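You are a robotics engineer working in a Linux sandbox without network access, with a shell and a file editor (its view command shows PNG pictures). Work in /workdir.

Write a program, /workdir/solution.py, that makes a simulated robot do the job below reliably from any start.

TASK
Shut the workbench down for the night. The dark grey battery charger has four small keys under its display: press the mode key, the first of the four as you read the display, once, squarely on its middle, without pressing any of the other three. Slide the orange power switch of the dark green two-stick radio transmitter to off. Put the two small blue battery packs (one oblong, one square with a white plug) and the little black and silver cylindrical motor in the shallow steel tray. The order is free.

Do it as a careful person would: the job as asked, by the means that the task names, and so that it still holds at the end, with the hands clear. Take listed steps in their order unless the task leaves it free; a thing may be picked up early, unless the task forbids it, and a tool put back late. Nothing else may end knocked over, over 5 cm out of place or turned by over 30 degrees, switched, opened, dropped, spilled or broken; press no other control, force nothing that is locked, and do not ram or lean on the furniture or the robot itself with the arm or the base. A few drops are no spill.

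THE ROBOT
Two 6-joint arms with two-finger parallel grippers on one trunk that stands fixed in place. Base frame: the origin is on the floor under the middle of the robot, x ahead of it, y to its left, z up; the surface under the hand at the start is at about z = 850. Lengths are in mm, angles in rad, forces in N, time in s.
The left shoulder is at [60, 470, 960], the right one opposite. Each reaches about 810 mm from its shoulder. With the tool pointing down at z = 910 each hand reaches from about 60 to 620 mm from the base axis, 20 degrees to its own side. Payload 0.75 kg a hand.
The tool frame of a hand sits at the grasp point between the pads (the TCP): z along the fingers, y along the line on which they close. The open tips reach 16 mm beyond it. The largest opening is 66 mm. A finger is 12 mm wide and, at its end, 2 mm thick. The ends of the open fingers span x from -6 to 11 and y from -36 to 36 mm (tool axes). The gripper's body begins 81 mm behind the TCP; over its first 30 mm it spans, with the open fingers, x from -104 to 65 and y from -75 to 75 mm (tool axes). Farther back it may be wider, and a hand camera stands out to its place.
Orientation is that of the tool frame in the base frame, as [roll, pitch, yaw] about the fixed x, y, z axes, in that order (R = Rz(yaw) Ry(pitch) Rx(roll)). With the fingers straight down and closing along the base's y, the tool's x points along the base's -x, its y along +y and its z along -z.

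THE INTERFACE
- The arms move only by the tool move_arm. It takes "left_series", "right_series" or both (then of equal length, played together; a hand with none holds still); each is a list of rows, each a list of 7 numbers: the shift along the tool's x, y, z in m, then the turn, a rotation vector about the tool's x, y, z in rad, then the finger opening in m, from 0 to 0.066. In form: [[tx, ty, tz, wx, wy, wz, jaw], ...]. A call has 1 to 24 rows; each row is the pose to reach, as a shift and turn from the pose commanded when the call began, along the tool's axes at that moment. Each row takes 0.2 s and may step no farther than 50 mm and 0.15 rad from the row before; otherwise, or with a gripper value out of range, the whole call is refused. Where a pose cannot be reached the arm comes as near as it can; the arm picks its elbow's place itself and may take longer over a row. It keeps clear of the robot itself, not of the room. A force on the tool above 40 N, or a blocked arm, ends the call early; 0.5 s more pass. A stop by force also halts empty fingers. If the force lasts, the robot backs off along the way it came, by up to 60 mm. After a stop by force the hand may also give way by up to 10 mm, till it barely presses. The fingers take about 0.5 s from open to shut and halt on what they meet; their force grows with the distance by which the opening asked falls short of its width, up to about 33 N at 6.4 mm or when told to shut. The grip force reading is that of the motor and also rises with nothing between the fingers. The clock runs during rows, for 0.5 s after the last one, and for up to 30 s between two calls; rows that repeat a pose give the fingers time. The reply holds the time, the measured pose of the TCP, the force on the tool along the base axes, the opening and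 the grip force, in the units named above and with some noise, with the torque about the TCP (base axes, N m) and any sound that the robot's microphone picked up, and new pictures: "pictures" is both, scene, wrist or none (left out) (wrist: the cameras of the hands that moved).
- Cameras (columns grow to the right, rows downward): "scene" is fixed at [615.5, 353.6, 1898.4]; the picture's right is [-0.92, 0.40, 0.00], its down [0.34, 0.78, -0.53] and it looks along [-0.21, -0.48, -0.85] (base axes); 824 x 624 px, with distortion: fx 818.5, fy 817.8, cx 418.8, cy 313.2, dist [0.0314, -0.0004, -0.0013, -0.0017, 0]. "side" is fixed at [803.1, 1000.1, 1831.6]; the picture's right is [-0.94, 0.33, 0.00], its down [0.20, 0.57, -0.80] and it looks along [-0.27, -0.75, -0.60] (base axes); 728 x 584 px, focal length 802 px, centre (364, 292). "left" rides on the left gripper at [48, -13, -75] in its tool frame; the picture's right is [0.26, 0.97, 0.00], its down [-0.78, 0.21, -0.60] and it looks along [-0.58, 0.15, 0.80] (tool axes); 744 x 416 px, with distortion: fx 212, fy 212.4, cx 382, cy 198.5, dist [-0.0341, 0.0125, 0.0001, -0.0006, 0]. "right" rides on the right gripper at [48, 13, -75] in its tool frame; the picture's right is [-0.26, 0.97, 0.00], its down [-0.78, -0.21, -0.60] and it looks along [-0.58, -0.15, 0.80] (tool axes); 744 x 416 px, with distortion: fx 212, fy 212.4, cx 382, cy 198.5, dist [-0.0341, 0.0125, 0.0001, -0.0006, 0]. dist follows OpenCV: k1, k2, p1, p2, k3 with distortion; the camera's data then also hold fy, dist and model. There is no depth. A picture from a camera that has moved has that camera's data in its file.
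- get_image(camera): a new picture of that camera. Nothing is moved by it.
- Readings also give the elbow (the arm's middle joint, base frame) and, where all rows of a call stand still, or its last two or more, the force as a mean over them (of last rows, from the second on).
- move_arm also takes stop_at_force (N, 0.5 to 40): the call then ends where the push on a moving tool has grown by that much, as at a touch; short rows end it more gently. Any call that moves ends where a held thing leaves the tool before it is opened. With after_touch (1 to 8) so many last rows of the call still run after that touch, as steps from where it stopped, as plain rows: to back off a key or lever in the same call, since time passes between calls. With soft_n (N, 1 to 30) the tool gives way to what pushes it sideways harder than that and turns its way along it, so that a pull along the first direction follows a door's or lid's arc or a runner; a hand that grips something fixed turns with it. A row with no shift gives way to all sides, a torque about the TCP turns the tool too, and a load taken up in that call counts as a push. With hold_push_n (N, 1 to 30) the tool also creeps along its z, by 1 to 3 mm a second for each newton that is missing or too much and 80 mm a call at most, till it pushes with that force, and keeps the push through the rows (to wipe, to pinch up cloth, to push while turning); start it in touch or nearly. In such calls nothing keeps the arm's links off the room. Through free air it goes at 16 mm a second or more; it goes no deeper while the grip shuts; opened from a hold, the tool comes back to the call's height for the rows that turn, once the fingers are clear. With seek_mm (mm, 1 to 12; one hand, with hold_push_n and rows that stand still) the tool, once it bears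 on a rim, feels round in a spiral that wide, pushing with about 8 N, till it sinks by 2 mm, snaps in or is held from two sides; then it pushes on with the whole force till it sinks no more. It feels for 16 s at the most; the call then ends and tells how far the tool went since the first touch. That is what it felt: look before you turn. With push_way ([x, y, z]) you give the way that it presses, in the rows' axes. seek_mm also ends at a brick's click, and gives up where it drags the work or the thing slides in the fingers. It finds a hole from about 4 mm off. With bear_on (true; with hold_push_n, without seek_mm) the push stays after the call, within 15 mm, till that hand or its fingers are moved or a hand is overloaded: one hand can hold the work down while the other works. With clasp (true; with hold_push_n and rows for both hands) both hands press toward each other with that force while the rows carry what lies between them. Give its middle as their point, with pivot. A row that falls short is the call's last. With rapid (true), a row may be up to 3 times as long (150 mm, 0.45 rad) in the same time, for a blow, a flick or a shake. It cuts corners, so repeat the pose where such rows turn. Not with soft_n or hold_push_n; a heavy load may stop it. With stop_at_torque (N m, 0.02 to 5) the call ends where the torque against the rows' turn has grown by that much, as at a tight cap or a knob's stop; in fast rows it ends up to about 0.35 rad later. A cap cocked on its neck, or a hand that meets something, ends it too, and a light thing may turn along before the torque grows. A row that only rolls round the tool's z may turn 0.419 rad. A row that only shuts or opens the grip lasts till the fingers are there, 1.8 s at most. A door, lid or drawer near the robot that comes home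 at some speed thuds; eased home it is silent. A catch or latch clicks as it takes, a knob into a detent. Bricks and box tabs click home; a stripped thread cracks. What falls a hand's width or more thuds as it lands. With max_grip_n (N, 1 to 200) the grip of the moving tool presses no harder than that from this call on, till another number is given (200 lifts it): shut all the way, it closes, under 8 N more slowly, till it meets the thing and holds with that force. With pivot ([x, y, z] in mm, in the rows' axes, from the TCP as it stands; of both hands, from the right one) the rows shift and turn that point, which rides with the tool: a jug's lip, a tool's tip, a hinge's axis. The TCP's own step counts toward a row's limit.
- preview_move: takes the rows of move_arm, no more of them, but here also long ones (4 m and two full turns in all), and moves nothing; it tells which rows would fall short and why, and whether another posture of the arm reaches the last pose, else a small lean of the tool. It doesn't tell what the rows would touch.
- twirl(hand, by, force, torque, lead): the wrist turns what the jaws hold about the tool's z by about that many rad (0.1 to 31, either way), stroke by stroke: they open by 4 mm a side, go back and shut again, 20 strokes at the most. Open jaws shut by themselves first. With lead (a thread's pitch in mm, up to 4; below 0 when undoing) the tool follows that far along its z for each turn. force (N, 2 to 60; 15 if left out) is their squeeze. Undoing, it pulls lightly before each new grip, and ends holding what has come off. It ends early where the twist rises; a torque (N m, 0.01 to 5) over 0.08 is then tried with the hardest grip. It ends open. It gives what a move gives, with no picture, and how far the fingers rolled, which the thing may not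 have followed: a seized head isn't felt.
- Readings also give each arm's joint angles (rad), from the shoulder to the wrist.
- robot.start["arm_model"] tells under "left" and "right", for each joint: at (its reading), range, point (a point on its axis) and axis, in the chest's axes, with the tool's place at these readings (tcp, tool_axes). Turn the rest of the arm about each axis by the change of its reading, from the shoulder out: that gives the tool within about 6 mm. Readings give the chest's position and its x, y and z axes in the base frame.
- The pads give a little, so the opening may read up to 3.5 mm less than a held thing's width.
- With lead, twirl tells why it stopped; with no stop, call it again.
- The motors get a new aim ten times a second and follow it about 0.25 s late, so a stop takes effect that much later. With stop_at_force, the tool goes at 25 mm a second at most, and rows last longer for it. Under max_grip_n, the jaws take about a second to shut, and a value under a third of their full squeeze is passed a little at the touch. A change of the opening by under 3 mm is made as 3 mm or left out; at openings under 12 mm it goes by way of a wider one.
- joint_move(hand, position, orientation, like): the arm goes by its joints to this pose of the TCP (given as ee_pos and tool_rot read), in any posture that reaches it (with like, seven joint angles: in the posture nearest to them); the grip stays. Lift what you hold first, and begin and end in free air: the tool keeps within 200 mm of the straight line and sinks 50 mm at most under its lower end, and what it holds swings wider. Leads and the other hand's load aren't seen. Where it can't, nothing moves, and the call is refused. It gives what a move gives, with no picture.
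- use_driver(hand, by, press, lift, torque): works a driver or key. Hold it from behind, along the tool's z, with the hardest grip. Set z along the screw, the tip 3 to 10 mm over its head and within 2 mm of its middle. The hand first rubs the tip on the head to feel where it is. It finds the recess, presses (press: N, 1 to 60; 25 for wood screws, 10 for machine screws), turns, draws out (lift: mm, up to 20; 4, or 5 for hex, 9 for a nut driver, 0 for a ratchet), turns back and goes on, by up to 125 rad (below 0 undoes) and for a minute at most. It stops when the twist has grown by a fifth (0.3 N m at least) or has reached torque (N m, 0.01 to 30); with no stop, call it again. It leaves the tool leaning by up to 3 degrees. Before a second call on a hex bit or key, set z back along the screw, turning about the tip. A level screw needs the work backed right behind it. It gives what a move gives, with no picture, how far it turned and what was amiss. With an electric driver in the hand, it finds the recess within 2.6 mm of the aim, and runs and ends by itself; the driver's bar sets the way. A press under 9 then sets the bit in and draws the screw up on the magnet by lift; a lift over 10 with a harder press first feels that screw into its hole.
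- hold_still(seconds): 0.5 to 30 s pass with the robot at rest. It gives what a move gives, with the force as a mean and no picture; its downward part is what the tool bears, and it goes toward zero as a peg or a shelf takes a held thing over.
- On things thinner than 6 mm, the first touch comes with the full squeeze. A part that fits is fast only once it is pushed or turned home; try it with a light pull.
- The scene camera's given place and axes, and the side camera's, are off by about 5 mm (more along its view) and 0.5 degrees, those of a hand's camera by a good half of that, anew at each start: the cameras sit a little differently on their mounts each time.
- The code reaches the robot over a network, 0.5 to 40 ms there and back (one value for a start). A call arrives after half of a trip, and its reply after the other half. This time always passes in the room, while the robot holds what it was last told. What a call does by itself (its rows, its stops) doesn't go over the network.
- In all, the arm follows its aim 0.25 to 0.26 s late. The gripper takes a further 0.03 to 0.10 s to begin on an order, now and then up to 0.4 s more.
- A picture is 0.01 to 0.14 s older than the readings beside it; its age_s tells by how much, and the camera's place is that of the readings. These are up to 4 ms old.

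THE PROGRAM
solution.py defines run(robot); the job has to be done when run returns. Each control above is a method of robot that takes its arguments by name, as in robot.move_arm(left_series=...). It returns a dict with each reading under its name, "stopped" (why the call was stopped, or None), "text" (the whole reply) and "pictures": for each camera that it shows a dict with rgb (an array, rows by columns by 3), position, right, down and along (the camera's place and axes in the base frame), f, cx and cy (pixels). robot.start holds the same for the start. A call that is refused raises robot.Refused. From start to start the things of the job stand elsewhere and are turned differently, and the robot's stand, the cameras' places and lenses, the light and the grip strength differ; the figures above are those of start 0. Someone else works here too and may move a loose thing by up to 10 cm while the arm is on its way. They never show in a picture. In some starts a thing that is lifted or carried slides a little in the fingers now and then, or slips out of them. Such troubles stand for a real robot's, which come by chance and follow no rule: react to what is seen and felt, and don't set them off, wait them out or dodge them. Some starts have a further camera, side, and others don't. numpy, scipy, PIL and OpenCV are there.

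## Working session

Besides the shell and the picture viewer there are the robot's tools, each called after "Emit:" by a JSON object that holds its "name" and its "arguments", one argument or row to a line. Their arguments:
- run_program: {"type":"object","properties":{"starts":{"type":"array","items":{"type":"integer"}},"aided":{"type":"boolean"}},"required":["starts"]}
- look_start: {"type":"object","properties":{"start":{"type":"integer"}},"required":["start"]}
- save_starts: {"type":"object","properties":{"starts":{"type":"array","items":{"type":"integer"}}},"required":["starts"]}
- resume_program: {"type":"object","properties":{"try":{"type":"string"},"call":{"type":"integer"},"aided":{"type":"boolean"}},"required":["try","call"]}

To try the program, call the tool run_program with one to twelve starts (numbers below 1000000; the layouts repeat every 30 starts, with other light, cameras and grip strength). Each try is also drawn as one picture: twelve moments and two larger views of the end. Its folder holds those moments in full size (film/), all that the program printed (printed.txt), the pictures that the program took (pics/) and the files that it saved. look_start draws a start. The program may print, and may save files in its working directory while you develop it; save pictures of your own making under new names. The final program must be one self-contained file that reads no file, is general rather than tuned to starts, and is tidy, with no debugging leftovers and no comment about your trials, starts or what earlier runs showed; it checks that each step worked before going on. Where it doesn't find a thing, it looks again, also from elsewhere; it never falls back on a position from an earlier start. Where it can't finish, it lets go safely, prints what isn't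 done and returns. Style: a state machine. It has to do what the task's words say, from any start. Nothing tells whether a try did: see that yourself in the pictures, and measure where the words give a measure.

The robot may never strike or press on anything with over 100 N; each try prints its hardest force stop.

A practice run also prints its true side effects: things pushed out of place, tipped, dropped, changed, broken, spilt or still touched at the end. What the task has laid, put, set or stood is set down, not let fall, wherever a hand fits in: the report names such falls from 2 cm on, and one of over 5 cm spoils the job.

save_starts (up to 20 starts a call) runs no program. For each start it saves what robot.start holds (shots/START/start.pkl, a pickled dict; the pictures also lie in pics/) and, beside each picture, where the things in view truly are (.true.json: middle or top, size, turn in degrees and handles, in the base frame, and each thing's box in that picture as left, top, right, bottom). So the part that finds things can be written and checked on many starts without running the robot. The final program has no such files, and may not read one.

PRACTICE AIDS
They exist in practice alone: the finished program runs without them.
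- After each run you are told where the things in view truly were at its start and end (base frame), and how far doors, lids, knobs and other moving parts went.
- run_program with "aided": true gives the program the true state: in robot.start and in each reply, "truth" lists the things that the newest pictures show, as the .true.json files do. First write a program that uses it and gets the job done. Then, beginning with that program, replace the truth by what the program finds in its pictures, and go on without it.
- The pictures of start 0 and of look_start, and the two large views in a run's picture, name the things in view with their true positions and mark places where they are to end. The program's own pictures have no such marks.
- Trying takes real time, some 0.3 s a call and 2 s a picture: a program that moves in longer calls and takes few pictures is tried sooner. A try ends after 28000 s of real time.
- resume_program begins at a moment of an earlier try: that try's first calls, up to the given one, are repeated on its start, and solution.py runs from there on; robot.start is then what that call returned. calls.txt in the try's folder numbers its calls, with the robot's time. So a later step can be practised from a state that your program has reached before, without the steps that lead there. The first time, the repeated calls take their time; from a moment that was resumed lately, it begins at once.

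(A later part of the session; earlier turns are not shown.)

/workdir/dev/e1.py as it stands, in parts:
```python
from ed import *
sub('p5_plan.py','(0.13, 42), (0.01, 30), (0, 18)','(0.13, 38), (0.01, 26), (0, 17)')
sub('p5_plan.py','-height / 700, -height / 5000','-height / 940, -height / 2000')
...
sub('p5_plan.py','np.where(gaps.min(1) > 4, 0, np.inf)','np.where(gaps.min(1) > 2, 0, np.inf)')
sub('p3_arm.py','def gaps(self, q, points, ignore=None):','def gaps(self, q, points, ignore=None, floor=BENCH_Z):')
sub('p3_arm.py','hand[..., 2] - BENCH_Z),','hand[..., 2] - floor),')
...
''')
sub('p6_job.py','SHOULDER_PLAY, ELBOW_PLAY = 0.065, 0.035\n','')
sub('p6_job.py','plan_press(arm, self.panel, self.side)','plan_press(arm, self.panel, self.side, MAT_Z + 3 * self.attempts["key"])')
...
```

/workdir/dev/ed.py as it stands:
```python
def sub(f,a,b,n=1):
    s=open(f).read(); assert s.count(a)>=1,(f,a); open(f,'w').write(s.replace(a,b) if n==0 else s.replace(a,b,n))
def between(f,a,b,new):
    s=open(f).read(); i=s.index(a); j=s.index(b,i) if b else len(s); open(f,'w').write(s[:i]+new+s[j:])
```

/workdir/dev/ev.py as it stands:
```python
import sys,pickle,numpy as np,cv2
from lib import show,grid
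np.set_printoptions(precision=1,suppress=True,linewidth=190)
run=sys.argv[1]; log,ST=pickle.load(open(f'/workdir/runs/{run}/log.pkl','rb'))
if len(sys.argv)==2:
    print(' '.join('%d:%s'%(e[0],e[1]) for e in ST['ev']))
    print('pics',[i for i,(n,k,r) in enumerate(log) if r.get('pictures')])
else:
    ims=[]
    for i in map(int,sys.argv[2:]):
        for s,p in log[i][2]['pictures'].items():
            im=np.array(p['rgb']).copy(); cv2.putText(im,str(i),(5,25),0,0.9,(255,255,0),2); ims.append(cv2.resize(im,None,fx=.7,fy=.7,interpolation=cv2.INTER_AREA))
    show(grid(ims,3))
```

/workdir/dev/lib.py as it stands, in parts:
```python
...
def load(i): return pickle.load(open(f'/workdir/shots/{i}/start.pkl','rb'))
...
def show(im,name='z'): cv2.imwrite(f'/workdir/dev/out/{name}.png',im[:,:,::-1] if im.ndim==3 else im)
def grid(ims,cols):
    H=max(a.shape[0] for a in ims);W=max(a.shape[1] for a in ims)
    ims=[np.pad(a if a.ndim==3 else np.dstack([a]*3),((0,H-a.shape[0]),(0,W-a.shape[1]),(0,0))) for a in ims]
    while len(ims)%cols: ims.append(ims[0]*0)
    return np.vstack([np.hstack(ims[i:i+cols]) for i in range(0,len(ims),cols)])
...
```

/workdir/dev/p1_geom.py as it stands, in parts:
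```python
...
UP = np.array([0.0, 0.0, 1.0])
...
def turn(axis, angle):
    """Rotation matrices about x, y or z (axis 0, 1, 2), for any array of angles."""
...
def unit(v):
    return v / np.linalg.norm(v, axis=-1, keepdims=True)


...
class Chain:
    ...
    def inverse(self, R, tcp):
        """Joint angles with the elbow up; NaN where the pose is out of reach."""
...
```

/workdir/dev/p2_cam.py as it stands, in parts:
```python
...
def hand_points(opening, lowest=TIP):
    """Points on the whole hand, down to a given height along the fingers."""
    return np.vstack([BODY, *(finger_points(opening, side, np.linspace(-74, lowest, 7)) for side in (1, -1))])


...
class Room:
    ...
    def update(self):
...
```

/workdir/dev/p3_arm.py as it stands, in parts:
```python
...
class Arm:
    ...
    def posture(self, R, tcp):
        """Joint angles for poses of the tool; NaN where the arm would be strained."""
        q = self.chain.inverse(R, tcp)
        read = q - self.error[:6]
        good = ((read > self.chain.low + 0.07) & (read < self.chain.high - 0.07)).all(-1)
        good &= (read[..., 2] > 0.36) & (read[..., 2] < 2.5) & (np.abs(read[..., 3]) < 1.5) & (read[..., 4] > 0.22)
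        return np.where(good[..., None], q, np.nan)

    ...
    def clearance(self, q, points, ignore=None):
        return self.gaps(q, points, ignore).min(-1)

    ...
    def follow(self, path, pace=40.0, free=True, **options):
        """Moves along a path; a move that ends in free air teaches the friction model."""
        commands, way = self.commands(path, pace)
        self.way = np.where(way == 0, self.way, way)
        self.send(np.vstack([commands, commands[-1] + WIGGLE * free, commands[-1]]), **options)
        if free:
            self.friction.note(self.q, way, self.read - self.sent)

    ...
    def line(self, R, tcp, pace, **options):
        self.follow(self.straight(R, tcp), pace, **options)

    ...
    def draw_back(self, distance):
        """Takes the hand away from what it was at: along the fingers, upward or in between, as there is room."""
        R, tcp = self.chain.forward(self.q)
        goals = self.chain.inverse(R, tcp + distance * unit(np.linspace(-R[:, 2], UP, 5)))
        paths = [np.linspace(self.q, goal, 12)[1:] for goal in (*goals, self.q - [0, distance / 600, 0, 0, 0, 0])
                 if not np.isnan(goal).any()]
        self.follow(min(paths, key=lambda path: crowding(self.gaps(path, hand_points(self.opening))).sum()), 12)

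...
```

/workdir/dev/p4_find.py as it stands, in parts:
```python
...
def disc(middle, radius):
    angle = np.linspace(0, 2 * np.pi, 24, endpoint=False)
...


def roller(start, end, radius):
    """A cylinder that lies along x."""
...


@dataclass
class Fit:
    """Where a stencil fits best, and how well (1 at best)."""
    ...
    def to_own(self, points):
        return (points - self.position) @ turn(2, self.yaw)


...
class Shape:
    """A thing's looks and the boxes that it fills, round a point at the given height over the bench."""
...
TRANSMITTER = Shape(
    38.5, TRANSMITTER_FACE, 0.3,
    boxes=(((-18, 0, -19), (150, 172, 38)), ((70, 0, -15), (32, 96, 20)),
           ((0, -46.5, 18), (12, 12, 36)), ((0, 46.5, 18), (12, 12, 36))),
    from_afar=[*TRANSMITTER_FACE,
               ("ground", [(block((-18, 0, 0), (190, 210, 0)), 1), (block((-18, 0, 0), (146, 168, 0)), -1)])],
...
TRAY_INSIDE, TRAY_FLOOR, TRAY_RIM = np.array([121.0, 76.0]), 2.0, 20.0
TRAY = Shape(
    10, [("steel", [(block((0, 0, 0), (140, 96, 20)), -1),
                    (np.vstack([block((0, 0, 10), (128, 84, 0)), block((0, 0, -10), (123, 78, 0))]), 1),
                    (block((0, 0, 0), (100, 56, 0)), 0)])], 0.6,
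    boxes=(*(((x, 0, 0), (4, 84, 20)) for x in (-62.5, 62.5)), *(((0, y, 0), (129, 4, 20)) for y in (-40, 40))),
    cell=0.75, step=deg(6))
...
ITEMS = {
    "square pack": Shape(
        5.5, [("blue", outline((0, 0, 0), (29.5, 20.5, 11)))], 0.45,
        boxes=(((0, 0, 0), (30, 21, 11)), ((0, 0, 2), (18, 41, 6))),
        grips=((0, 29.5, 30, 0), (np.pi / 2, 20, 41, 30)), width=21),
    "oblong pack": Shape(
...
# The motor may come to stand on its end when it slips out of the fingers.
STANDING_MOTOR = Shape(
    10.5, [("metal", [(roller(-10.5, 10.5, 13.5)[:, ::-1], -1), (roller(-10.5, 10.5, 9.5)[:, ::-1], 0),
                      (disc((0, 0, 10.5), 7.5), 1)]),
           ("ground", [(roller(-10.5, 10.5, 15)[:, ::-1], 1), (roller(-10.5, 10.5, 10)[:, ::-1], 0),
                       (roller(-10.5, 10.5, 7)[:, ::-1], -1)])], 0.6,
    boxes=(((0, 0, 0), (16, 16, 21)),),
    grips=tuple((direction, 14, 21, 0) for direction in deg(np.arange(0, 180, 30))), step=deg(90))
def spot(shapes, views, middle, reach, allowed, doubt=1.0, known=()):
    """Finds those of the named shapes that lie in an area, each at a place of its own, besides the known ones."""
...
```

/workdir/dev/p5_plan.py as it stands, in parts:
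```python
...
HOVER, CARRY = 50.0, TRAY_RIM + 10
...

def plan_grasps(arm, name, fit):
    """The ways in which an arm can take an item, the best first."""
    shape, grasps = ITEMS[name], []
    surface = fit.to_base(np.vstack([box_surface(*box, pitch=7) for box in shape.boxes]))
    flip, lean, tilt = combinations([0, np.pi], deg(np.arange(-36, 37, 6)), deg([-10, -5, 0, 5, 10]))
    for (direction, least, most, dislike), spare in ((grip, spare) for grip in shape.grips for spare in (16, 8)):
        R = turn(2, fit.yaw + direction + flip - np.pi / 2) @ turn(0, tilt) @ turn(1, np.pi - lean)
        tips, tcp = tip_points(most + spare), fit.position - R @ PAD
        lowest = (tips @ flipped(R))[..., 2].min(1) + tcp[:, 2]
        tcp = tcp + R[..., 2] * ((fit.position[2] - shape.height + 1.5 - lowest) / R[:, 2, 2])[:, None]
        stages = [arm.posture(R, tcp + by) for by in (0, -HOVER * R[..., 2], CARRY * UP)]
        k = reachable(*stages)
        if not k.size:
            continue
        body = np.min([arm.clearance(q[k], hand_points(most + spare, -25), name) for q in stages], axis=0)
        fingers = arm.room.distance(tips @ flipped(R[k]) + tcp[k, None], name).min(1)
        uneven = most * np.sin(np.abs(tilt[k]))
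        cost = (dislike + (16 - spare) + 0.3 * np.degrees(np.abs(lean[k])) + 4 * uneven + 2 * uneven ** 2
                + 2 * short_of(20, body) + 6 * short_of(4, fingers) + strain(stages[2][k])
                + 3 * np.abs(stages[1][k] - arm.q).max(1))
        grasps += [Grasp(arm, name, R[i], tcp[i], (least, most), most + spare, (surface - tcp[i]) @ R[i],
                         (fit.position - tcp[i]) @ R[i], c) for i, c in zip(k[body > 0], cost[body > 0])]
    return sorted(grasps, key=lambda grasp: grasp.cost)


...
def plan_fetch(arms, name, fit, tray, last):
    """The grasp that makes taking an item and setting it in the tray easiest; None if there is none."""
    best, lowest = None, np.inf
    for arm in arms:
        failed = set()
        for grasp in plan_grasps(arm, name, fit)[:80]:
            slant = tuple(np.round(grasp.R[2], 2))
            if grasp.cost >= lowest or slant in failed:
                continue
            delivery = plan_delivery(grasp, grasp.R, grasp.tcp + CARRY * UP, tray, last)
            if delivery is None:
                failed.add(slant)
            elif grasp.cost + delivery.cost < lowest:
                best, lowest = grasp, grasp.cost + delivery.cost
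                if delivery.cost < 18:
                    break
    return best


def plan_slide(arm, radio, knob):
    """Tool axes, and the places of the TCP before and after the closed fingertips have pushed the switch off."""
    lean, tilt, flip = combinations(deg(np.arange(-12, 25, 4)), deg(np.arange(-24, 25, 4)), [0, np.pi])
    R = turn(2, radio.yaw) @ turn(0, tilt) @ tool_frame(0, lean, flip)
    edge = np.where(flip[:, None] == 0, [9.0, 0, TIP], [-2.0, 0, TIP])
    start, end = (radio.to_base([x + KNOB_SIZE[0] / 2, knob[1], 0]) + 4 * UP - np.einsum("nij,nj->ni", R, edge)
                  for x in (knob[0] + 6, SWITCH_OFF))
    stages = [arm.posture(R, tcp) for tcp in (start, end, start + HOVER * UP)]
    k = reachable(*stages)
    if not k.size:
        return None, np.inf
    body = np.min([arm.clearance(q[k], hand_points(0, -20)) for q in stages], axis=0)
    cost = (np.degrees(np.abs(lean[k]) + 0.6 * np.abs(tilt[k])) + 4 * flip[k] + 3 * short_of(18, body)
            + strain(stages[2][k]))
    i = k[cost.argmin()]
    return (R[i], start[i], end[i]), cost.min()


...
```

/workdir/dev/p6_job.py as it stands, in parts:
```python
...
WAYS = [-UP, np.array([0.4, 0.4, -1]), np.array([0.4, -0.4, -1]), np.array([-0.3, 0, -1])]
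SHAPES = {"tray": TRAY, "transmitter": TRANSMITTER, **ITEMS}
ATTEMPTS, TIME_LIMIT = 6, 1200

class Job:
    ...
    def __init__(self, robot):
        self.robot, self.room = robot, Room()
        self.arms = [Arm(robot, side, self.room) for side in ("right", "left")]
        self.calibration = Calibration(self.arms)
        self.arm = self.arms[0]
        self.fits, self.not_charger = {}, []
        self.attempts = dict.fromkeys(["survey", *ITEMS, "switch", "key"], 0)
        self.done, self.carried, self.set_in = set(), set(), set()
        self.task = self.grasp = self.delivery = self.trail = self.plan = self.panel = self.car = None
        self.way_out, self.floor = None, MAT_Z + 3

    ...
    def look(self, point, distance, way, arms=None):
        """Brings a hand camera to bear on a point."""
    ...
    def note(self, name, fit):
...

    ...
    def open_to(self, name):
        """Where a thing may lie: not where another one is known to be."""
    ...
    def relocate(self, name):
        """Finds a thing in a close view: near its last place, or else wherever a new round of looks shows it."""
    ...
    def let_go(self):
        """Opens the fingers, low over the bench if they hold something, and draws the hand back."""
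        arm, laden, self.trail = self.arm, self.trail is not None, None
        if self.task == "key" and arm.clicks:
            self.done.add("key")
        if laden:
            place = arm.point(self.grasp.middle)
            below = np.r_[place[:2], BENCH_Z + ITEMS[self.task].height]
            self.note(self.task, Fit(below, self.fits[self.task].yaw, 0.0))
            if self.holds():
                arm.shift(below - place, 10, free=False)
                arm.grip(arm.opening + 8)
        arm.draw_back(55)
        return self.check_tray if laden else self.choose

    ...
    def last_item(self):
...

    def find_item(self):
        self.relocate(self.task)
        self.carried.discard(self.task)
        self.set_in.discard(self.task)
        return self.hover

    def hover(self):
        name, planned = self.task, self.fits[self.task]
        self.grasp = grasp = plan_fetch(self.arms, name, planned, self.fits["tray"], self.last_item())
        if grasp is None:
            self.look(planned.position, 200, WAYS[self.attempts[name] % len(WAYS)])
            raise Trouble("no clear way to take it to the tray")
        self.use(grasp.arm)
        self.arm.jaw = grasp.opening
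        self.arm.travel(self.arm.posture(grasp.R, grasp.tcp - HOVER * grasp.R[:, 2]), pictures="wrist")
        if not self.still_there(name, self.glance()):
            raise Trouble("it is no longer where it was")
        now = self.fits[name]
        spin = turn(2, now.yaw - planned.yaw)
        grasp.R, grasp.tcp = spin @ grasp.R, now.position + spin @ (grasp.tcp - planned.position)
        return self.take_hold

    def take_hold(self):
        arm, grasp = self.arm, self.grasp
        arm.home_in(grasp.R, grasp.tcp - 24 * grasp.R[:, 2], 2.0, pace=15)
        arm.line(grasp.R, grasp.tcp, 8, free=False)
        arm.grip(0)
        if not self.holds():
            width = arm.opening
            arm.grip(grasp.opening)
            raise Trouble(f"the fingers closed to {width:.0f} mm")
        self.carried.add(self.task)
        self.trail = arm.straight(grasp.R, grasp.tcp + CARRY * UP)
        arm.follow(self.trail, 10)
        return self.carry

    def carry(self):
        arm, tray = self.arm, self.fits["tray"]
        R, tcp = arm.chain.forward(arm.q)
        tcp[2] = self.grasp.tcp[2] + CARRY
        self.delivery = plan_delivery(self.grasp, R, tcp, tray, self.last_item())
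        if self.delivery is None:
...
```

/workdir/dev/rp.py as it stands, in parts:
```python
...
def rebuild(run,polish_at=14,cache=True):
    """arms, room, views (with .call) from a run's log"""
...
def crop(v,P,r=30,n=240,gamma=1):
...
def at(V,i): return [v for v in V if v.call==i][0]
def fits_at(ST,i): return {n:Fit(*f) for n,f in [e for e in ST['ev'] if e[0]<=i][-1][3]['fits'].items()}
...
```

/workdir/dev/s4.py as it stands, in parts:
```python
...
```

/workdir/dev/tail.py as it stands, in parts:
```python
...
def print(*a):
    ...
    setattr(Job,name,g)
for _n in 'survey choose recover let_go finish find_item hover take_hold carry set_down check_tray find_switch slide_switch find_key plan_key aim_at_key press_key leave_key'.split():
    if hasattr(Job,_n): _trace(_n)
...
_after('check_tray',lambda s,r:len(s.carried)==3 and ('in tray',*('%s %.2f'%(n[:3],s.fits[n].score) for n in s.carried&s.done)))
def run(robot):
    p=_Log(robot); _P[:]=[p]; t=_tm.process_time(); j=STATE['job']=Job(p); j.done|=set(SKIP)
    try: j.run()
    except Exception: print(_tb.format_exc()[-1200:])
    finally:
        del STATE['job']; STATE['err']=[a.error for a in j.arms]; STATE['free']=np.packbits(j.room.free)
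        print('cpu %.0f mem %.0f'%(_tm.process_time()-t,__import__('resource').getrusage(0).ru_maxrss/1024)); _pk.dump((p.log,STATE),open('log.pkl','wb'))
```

```bash
cd /workdir/dev; grep -n "SHAPES\|ITEMS\[" p5_plan.py p6_job.py; python - <<'E'
from ed import *
sub('p4_find.py',"(roller(-10.5, 10.5, 7)[:, ::-1], -1)])], 0.6,","(roller(-10.5, 10.5, 7)[:, ::-1], -1)])], 0.62,")
between('p4_find.py','STANDING_MOTOR = Shape(','    boxes=(((0, 0, 0), (16, 16, 21)),),','''STANDING_MOTOR = Shape(
    10.5, [("metal", [(post(21, 13.5), -1), (post(21, 9.5), 0), (disc((0, 0, 10.5), 7.5), 1)]),
           ("ground", [(post(21, 15), 1), (post(21, 10), 0), (post(21, 7), -1)])], 0.62,
''')
sub('p4_find.py','''@dataclass
class Fit:''','''def post(height, radius):
    """A cylinder that stands on its end."""
    return roller(-height / 2, height / 2, radius)[:, ::-1]


@dataclass
class Fit:''')
f='p5_plan.py'
sub(f,'''def plan_grasps(arm, name, fit):
    """The ways in which an arm can take an item, the best first."""
    shape, grasps = ITEMS[name], []
''','''def plan_grasps(arm, name, shape, fit):
    """The ways in which an arm can take an item, the best first."""
    grasps = []
''')
sub(f,"plan_grasps(arm, name, fit)[:80]","plan_grasps(arm, name, ITEMS[name], fit)[:80]")
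sub(f,'''def plan_slide(''','''def tipped(grasp):
    """The pose in which the hand leans as far the other way, so that what it holds is tipped over on the spot."""
    R = grasp.R @ turn(1, -2 * np.arcsin(grasp.R[2, 0]))
    return R, grasp.tcp + (grasp.R - R) @ grasp.middle


def plan_tipping(arms, fit):
    """The best leaning grasp by which the standing motor can be laid on its side; None if there is none."""
    grasps = [grasp for arm in arms for grasp in plan_grasps(arm, "motor", STANDING_MOTOR, fit)]
    for grasp in sorted(grasps, key=lambda grasp: grasp.cost):
        q = grasp.arm.posture(*tipped(grasp))
        if abs(grasp.R[2, 0]) > 0.55 and not np.isnan(q).any():
            if grasp.arm.clearance(q, hand_points(grasp.opening, -25), "motor") > 10:
                return grasp
    return None


def plan_slide(''')
f='p6_job.py'
sub(f,'''SHAPES = {"tray": TRAY, "transmitter": TRANSMITTER, **ITEMS}
''','')
sub(f,"self.fits, self.not_charger = {}, []\n",'''self.shapes = {"tray": TRAY, "transmitter": TRANSMITTER, **ITEMS}
        self.fits, self.not_charger = {}, []
''')
sub(f,"SHAPES","self.shapes",0)
sub(f,"ITEMS[self.task].height","self.shapes[self.task].height")
between(f,"    def find_item(self):","    def hover(self):",'''    def motor_stands(self):
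        """Looks whether the motor stands on its end near the place where the hand lost it."""
        last, allowed = self.fits["motor"].position, self.open_to("motor")
        views = [self.look(last, 210, way) for way in WAYS[:2]]
        found = spot({"standing": STANDING_MOTOR}, views, last, 110, allowed).get("standing")
        if found is None or spot({"lying": ITEMS["motor"]}, views, last, 110, allowed):
            return False
        self.shapes["motor"] = STANDING_MOTOR
        self.note("motor", found)
        self.room.update()
        return True

    def find_item(self):
        name = self.task
        self.shapes[name] = ITEMS[name]
        if not (name == "motor" and name in self.carried and self.motor_stands()):
            self.relocate(name)
            self.carried.discard(name)
        self.set_in.discard(name)
        return self.hover

''')
sub(f,'''        self.grasp = grasp = plan_fetch(self.arms, name, planned, self.fits["tray"], self.last_item())
''','''        self.grasp = grasp = (plan_tipping(self.arms, planned) if self.shapes[name] is STANDING_MOTOR else
                              plan_fetch(self.arms, name, planned, self.fits["tray"], self.last_item()))
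''')
sub(f,'''        arm.follow(self.trail, 10)
        return self.carry
''','''        arm.follow(self.trail, 10)
        return self.tip_over if self.shapes[self.task] is STANDING_MOTOR else self.carry

    def tip_over(self):
        R, tcp = tipped(self.grasp)
        self.arm.line(R, tcp + CARRY * UP, 10)
        return self.let_go
''')
sub('tail.py',"take_hold carry","take_hold tip_over carry")
E
awk 'length>120' p[1-6]_*.py; cat hk.sh; grep -n "still_there" -A10 p6_job.py | head -14
```

```text
p5_plan.py:53:    shape, grasps = ITEMS[name], []
p6_job.py:12:SHAPES = {"tray": TRAY, "transmitter": TRANSMITTER, **ITEMS}
p6_job.py:74:        self.room.note(name, fit, SHAPES[name].boxes)
p6_job.py:94:        old, shape = self.fits[name], SHAPES[name]
p6_job.py:112:                fit = spot({name: SHAPES[name]}, [view], last, 150, self.open_to(name)).get(name)
p6_job.py:135:            sought = {name: SHAPES[name] for name in group if name in names}
p6_job.py:167:        self.take_stock(views, SHAPES)
p6_job.py:188:            below = np.r_[place[:2], BENCH_Z + ITEMS[self.task].height]
#!/bin/sh
python - "$1" <<'P'
import sys,glob
s=''.join(open(f).read() for f in sorted(glob.glob('p[1-6]_*.py')))
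open('../solution.py','w').write(s+open('hk.py').read().replace('#V',''.join('    '+l+'\n' for l in sys.argv[1].split('\n'))))
P
92:    def still_there(self, name, view):
93-        """Tells whether the view shows a thing about where it was, and notes its exact place."""
94-        old, shape = self.fits[name], self.shapes[name]
95-        new = shape.settle([view], old)
96-        moved = np.linalg.norm(new.position - old.position)
97-        same = moved < 13 and new.score > (max(shape.least, 0.72 * old.score) if moved > 4 else 0.7 * shape.least)
98-        if same:
99-            self.note(name, new)
100-        return same
101-
102-    def relocate(self, name):
--
254:        if not self.still_there(name, self.glance()):
255-            raise Trouble("it is no longer where it was")
```

```bash
cd /workdir/dev; python - <<'E'
from ed import *
f='p6_job.py'
sub(f,'''        name, planned = self.task, self.fits[self.task]
        self.grasp = grasp = (plan_tipping(self.arms, planned) if self.shapes[name] is STANDING_MOTOR else
''','''        name, planned = self.task, self.fits[self.task]
        stands = self.shapes[name] is STANDING_MOTOR
        self.grasp = grasp = (plan_tipping(self.arms, planned) if stands else
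''')
sub(f,"spin = turn(2, now.yaw - planned.yaw)","spin = turn(2, 0 if stands else now.yaw - planned.yaw)")
sub('tail.py','''def run(robot):
''','''RESUME=None
class _Replay:
    def __init__(s,robot,run,n):
        s._r=robot; s._l=_pk.load(open('/workdir/runs/%s/log.pkl'%run,'rb'))[0][:n+1]; s.start=s._l[0][2]; s.Refused=robot.Refused; s._i=0
    def __getattr__(s,n):
        def f(**kw):
            s._i+=1
            if s._i>=len(s._l): return getattr(s._r,n)(**kw)
            m,k,r=s._l[s._i]; assert m==n and k.get('pictures')==kw.get('pictures'),('diverged',s._i)
            return r
        return f
def run(robot):
    if RESUME: robot=_Replay(robot,*RESUME)
''')
open('mkr','w').write('#!/bin/sh\n/workdir/dev/mk; echo "RESUME=(\'$1\',$2)" >> /workdir/solution.py\n')
E
chmod +x mkr; ./mkr 068_start102 75; tail -1 ../solution.py
```

```text
RESUME=('068_start102',75)
```

Emit:
{"name": "resume_program", "arguments": {
  "try": "068_start102",
  "call": 75
}}

```text
start 102: the program ran to its end; ended at 478 s after 70 calls; force stops 0; side effects: none; picture: runs/069_start102/film.png
truly, at the start (base frame, mm): charger mode key middle [759.0, -262.0, 883.0], slid to -0.0 (shut 0.0, open 1.0); radio power switch middle [457.0, 180.0, 892.0], slid to 10.0 (shut 0.0, open 10.0); flat battery pack middle [349.0, -56.0, 856.0], turned 25.0 degrees; steel parts tray top [471.0, -50.0, 852.0], turned -90.0 degrees; small battery pack middle [331.0, 134.0, 855.0], turned -63.0 degrees; brushless motor middle [380.0, -271.0, 858.0], turned -21.0 degrees; charger minus key middle [761.0, -280.0, 883.0], slid to -0.0 (shut 0.0, open 1.0); charger plus key middle [764.0, -298.0, 883.0], slid to -0.0 (shut 0.0, open 1.0); charger start key middle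 [766.0, -315.0, 883.0], slid to -0.0 (shut 0.0, open 1.0); steering stick middle [485.0, 134.0, 913.0], turned to 0.0 degrees (shut 0.0, open 25.0); throttle stick middle [485.0, 226.0, 913.0], turned to -0.0 degrees (shut 0.0, open 25.0); radio transmitter middle [485.0, 180.0, 869.0], turned -90.0 degrees; steel parts tray middle [471.0, -50.0, 860.0], turned -90.0 degrees; front left wheel middle [581.0, -432.0, 938.0], turned to -0.0 degrees (shut 0.0, open 360.0); left steering knuckle middle [581.0, -422.0, 941.0], turned to 0.0 degrees (shut 0.0, open 28.0); charge lead socket middle [594.0, -534.0, 857.0], turned 49.0 degrees
truly, at the end (base frame, mm): charger mode key middle [759.0, -262.0, 883.0], slid to -0.0 (shut 0.0, open 1.0); radio power switch middle [444.0, 180.0, 892.0], slid to -0.0 (shut 0.0, open 10.0); flat battery pack middle [458.0, -79.0, 858.0], turned 85.0 degrees; steel parts tray top [471.0, -50.0, 852.0], turned -90.0 degrees; small battery pack middle [465.0, -20.0, 857.0], turned -63.0 degrees; brushless motor middle [489.0, -51.0, 860.0], turned 108.0 degrees; charger minus key middle [761.0, -280.0, 883.0], slid to -0.0 (shut 0.0, open 1.0); charger plus key middle [764.0, -298.0, 883.0], slid to -0.0 (shut 0.0, open 1.0); charger start key middle [766.0, -315.0, 883.0], slid to -0.0 (shut 0.0, open 1.0); front left wheel middle [581.0, -432.0, 938.0], turned to -0.0 degrees (shut 0.0, open 360.0); left steering knuckle middle [581.0, -422.0, 941.0], turned to 0.0 degrees (shut 0.0, open 28.0); steering tie rod middle [566.0, -382.0, 957.0], turned to -0.0 degrees (shut 0.0, open 30.0); charge lead socket middle [594.0, -534.0, 857.0], turned 49.0 degrees; motor lead middle [593.0, -487.0, 856.0], turned -90.0 degrees
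truly, parts that move: charger mode key slides from 0 (shut) to 1 (open) mm: -0 at the start, -0 to 1.2 on the way, -0 at the end; radio power switch slides from 0 (shut) to 10 (open) mm: 10 at the start, -0 to 10 on the way, -0 at the end; charger minus key slides from 0 (shut) to 1 (open) mm: -0 at the start, -0 to -0 on the way, -0 at the end; charger plus key slides from 0 (shut) to 1 (open) mm: -0 at the start, -0 to -0 on the way, -0 at the end; charger start key slides from 0 (shut) to 1 (open) mm: -0 at the start, -0 to -0 on the way, -0 at the end; steering stick turns from 0 (shut) to 25 (open) degrees: 0 at the start, 0 to 0 on the way, 0 at the end; throttle stick turns from 0 (shut) to 25 (open) degrees: -0 at the start, -0.1 to -0 on the way, -0.1 at the end; front left wheel turns from 0 (shut) to 360 (open) degrees: -0 at the start, -0 to -0 on the way, -0 at the end
[70] STOP stopped in row 10 (right hand): the held thing left the tool; the commanded pose is now the measured one
[71] motor: stopped in row 10 (right hand): the held thing left the tool; the commanded pose is now the measured one
[75] in tray squ 0.84 obl 0.88
[91] in tray squ 0.81 obl 0.88
[110] in tray squ 0.80 obl 0.89 mot 0.64
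[114] knob [-28.5   0. ]
[126] knob [-38.    0.3]
[137] panel [ 761.3 -255.5  881.8] 9 0.31
[137] aim [-0.2 -0.9 16.3] [ 46 -36  53 -93  76 -56]
[138] heard: click
[138] press [-0.9 -1.6 -0.6]
[143] in tray squ 0.83 obl 0.89 mot 0.65
[145] The workbench is shut down.
[145] cpu 108 mem 555
```

```bash
cd /workdir/dev; python ev.py 069_start102 | cut -c300-1200; python s4.py 069_start102 76 96 | cut -c1-150; python - <<'E'
from rp import *
arms,room,V,TT,log,ST=rebuild('069_start102')
P=np.array([460,-174,860.])
ims=[]
for v in [v for v in V if 75<v.call<101]:
    im,M=crop(v,P,45,240); cv2.putText(im,'%d'%(v.call),(3,16),0,0.55,(255,255,0),1); ims.append(im)
show(grid(ims,5))
E
```

```text
item 77:hover 78:take_hold 82:tip_over 83:let_go 86:check_tray 91:choose 91:find_item 95:hover 96:take_hold 100:carry 101:set_down 105:check_tray 110:choose 110:find_switch 114:slide_switch 125:choose 125:find_switch 126:choose 126:find_key 129:plan_key 129:aim_at_key 137:press_key 138:leave_key 140:check_tray 143:choose 143:finish

76 move_ 9 R 273.3 [407.3, -159.1, 981.8] [ 0.91  0.29  1.51 -0.45  1.24 -2.23] 65.9 [11.6, 16.5, 0.3]  
77 move_ 11 R 276.7 [385.0, -190.0, 971.5] [ 0.87  0.11  1.8  -0.41  1.01 -1.13] 65.9 [10.0, 14.5, 0.4]  ['hover']
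78 move_ 11 R 281.2 [456.4, -208.3, 907.4] [ 0.35  0.38  1.7   0.71  0.99 -1.7 ] 36.9 [-11.2, -3.9, 2.1]  ['take_hold']
79 move_ 5 R 283.2 [456.9, -194.9, 886.0] [ 0.38  0.42  1.7   0.73  0.93 -1.72] 36.9 [-6.7, -4.5, 4.4]  
80 move_ 7 R 285.2 [455.5, -180.5, 866.9] [ 0.41  0.47  1.69  0.75  0.89 -1.72] 36.9 [-11.9, -6.9, 3.6]  
81 move_ 4 R 286.7 [456.9, -179.6, 868.0] [ 0.41  0.47  1.69  0.75  0.89 -1.73] 13.7 [-11.7, -5.5, 4.3]  
82 move_ 7 R 288.6 [456.5, -180.1, 893.8] [ 0.41  0.43  1.66  0.71  0.94 -1.66] 13.7 [2.5, 1.5, -9.5]  ['tip_over']
83 move_ 12 R 291.5 [460.3, -172.0, 898.4] [ 0.81  0.97  0.68 -0.48  1.96 -0.9 ] 13.7 [-8.8, -9.9, 0.8]  ['let_go']
84 move_ 6 R 293.3 [460.1, -171.2, 877.2] [ 0.81  0.98  0.73 -0.48  1.9  -0.88] 13.7 [14.9, 18.9, 16.6]  
85 move_ 4 R 295.0 [458.7, -170.1, 869.9] [ 0.81  0.99  0.74 -0.46  1.89 -0.87] 21.6 [1.5, 2.8, 5.5]  
86 move_ 8 R 297.2 [457.1, -153.1, 920.4] [ 0.84  1.1   0.34 -0.51  2.15 -0.99] 21.6 [-1.1, -1.4, 2.6]  ['check_tray']
87 move_ 16 R 301.1 [412.4, -202.6, 1216.1] [ 0.84  0.48  0.36 -0.51  2.13 -0.98] 65.9 [14.8, 16.0, 13.6]  
88 move_ 12 R 304.0 [381.5, -235.6, 1036.7] [ 0.84  0.53  1.07 -0.51  2.15 -0.99] 65.9 [-3.5, -4.5, 0.7]  
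89 move_ 17 R 308.0 [447.1, -54.9, 983.6] [ 0.95  0.6   1.   -0.38  1.32 -2.57] 65.9 [-9.2, -12.0, -1.9]  
90 move_ 8 R 311.8 [427.1, -96.3, 940.8] [ 0.87  0.24  1.91 -0.85  0.27 -2.24] 65.9 [10.3, 12.0, -6.8]  
91 move_ 9 R 315.1 [414.0, -22.0, 946.4] [ 1.17  0.75  1.03 -0.89  1.39 -2.59] 65.9 [-9.0, -23.0, -1.1]  ['choose', 'find_item']
92 move_ 9 R 318.4 [436.0, -177.2, 984.9] [ 0.83  0.3   1.48 -0.44  1.23 -2.31] 65.9 [12.3, 16.6, 0.8]  
93 move_ 11 R 321.6 [411.7, -206.7, 973.2] [ 0.79  0.13  1.77 -0.39  1.   -1.22] 65.9 [11.9, 12.9, 0.6]  
94 move_ 8 R 324.4 [441.9, -161.7, 987.2] [ 0.85  0.54  1.1  -0.44  1.62 -1.76] 65.9 [-14.1, -16.9, -6.5]  
95 move_ 8 R 327.2 [411.4, -206.3, 973.3] [ 0.79  0.12  1.77 -0.39  0.99 -1.23] 65.9 [11.8, 12.5, -0.3]  ['hover']
```

View /workdir/dev/out/z.png

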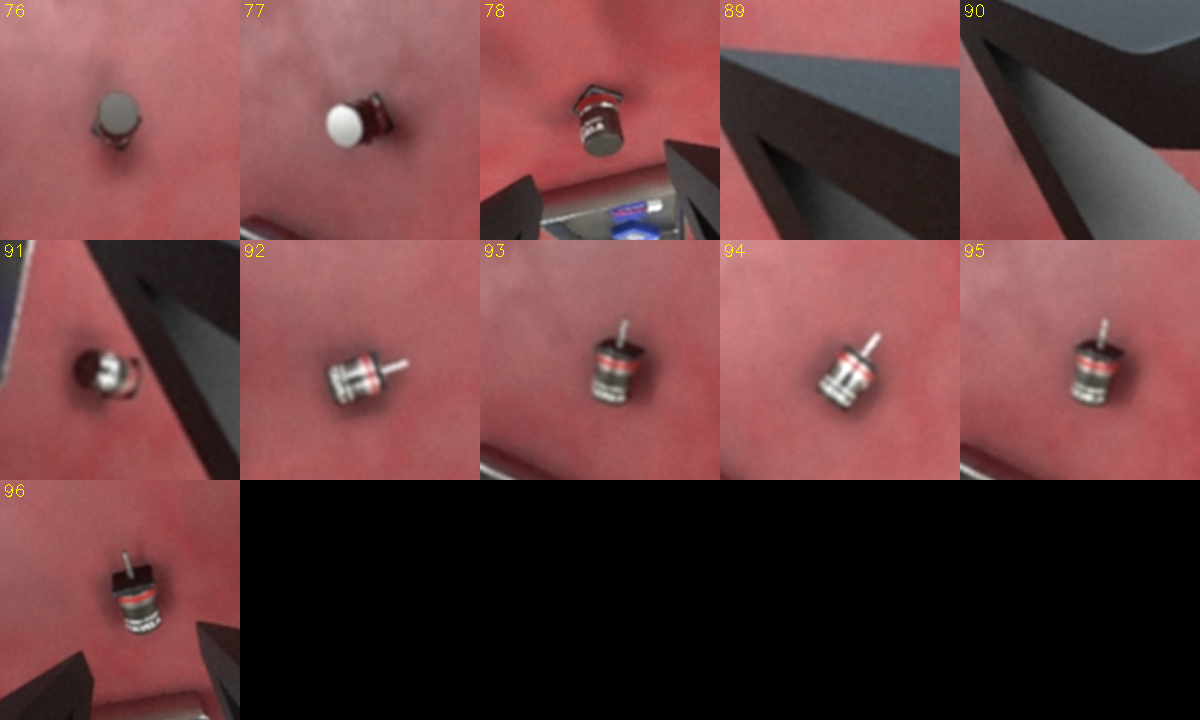

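```bash
cd /workdir/dev; python - <<'E'
from rp import *
arms,room,V,TT,log,ST=rebuild('069_start102')
last=np.array([458,-172,857.]); tray=fits_at(ST,76)['tray']
def allowed(p): return ~(np.abs(tray.to_own(p)[..., :2]) < TRAY_INSIDE / 2 + 6).all(-1)
for calls in ([76],[77],[76,77],[92],[93],[92,93],[94],[95],[96]):
    vs=[at(V,i) for i in calls]
    print(calls,*[spot({'m':s},vs,last,110,allowed,0.01).get('m') for s in (ITEMS['motor'],STANDING_MOTOR)],sep=' | ')
E
```

```text
[76] | [ 459.  -173.   857.5] 180 0.28 | [ 460.5 -172.5  860.5] -24 0.83
[77] | [ 460.5 -172.5  857.5] 205 0.30 | [ 459.5 -174.   860.5] -36 0.52
[76, 77] | [ 459.5 -173.   857.5] 182 0.26 | [ 460.5 -173.   860.5] -60 0.68
[92] | [ 453.5 -171.   857.5] 276 0.40 | [ 453.5 -167.   860.5] -24 0.67
[93] | [ 453.5 -171.   857.5] 276 0.60 | [ 450.  -171.   860.5] -36 0.54
[92, 93] | [ 453.5 -171.   857.5] 276 0.50 | [ 452.5 -168.   860.5] -36 0.55
[94] | [ 453.5 -170.5  857.5] 276 0.37 | [ 453.5 -166.5  860.5] -24 0.61
[95] | [ 453.  -170.5  857.5] 276 0.53 | [ 450.  -170.5  860.5] -36 0.54
[96] | [ 453.5 -170.5  857.5] 274 0.68 | [ 453.  -172.5  860.5] -72 0.60
```

```bash
cd /workdir/dev; python - <<'E'
from ed import *
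sub('p4_find.py',"(post(21, 7), -1)])], 0.62,","(post(21, 7), -1)])], 0.58,")
sub('p3_arm.py',"goals = self.chain.inverse(R, tcp + distance * unit(np.linspace(-R[:, 2], UP, 5)))","goals = self.posture(R, tcp + distance * unit(np.linspace(-R[:, 2], UP, 5)))")
sub('p6_job.py','''        self.shapes[name] = ITEMS[name]
        if not (''','''        self.shapes[name] = ITEMS[name]
        if "tray" not in self.fits:
            self.relocate("tray")
        if not (''')
E
./mk; mkdir -p old/v70; cp p[1-6]_*.py old/v70
```

```text
(no output)
```

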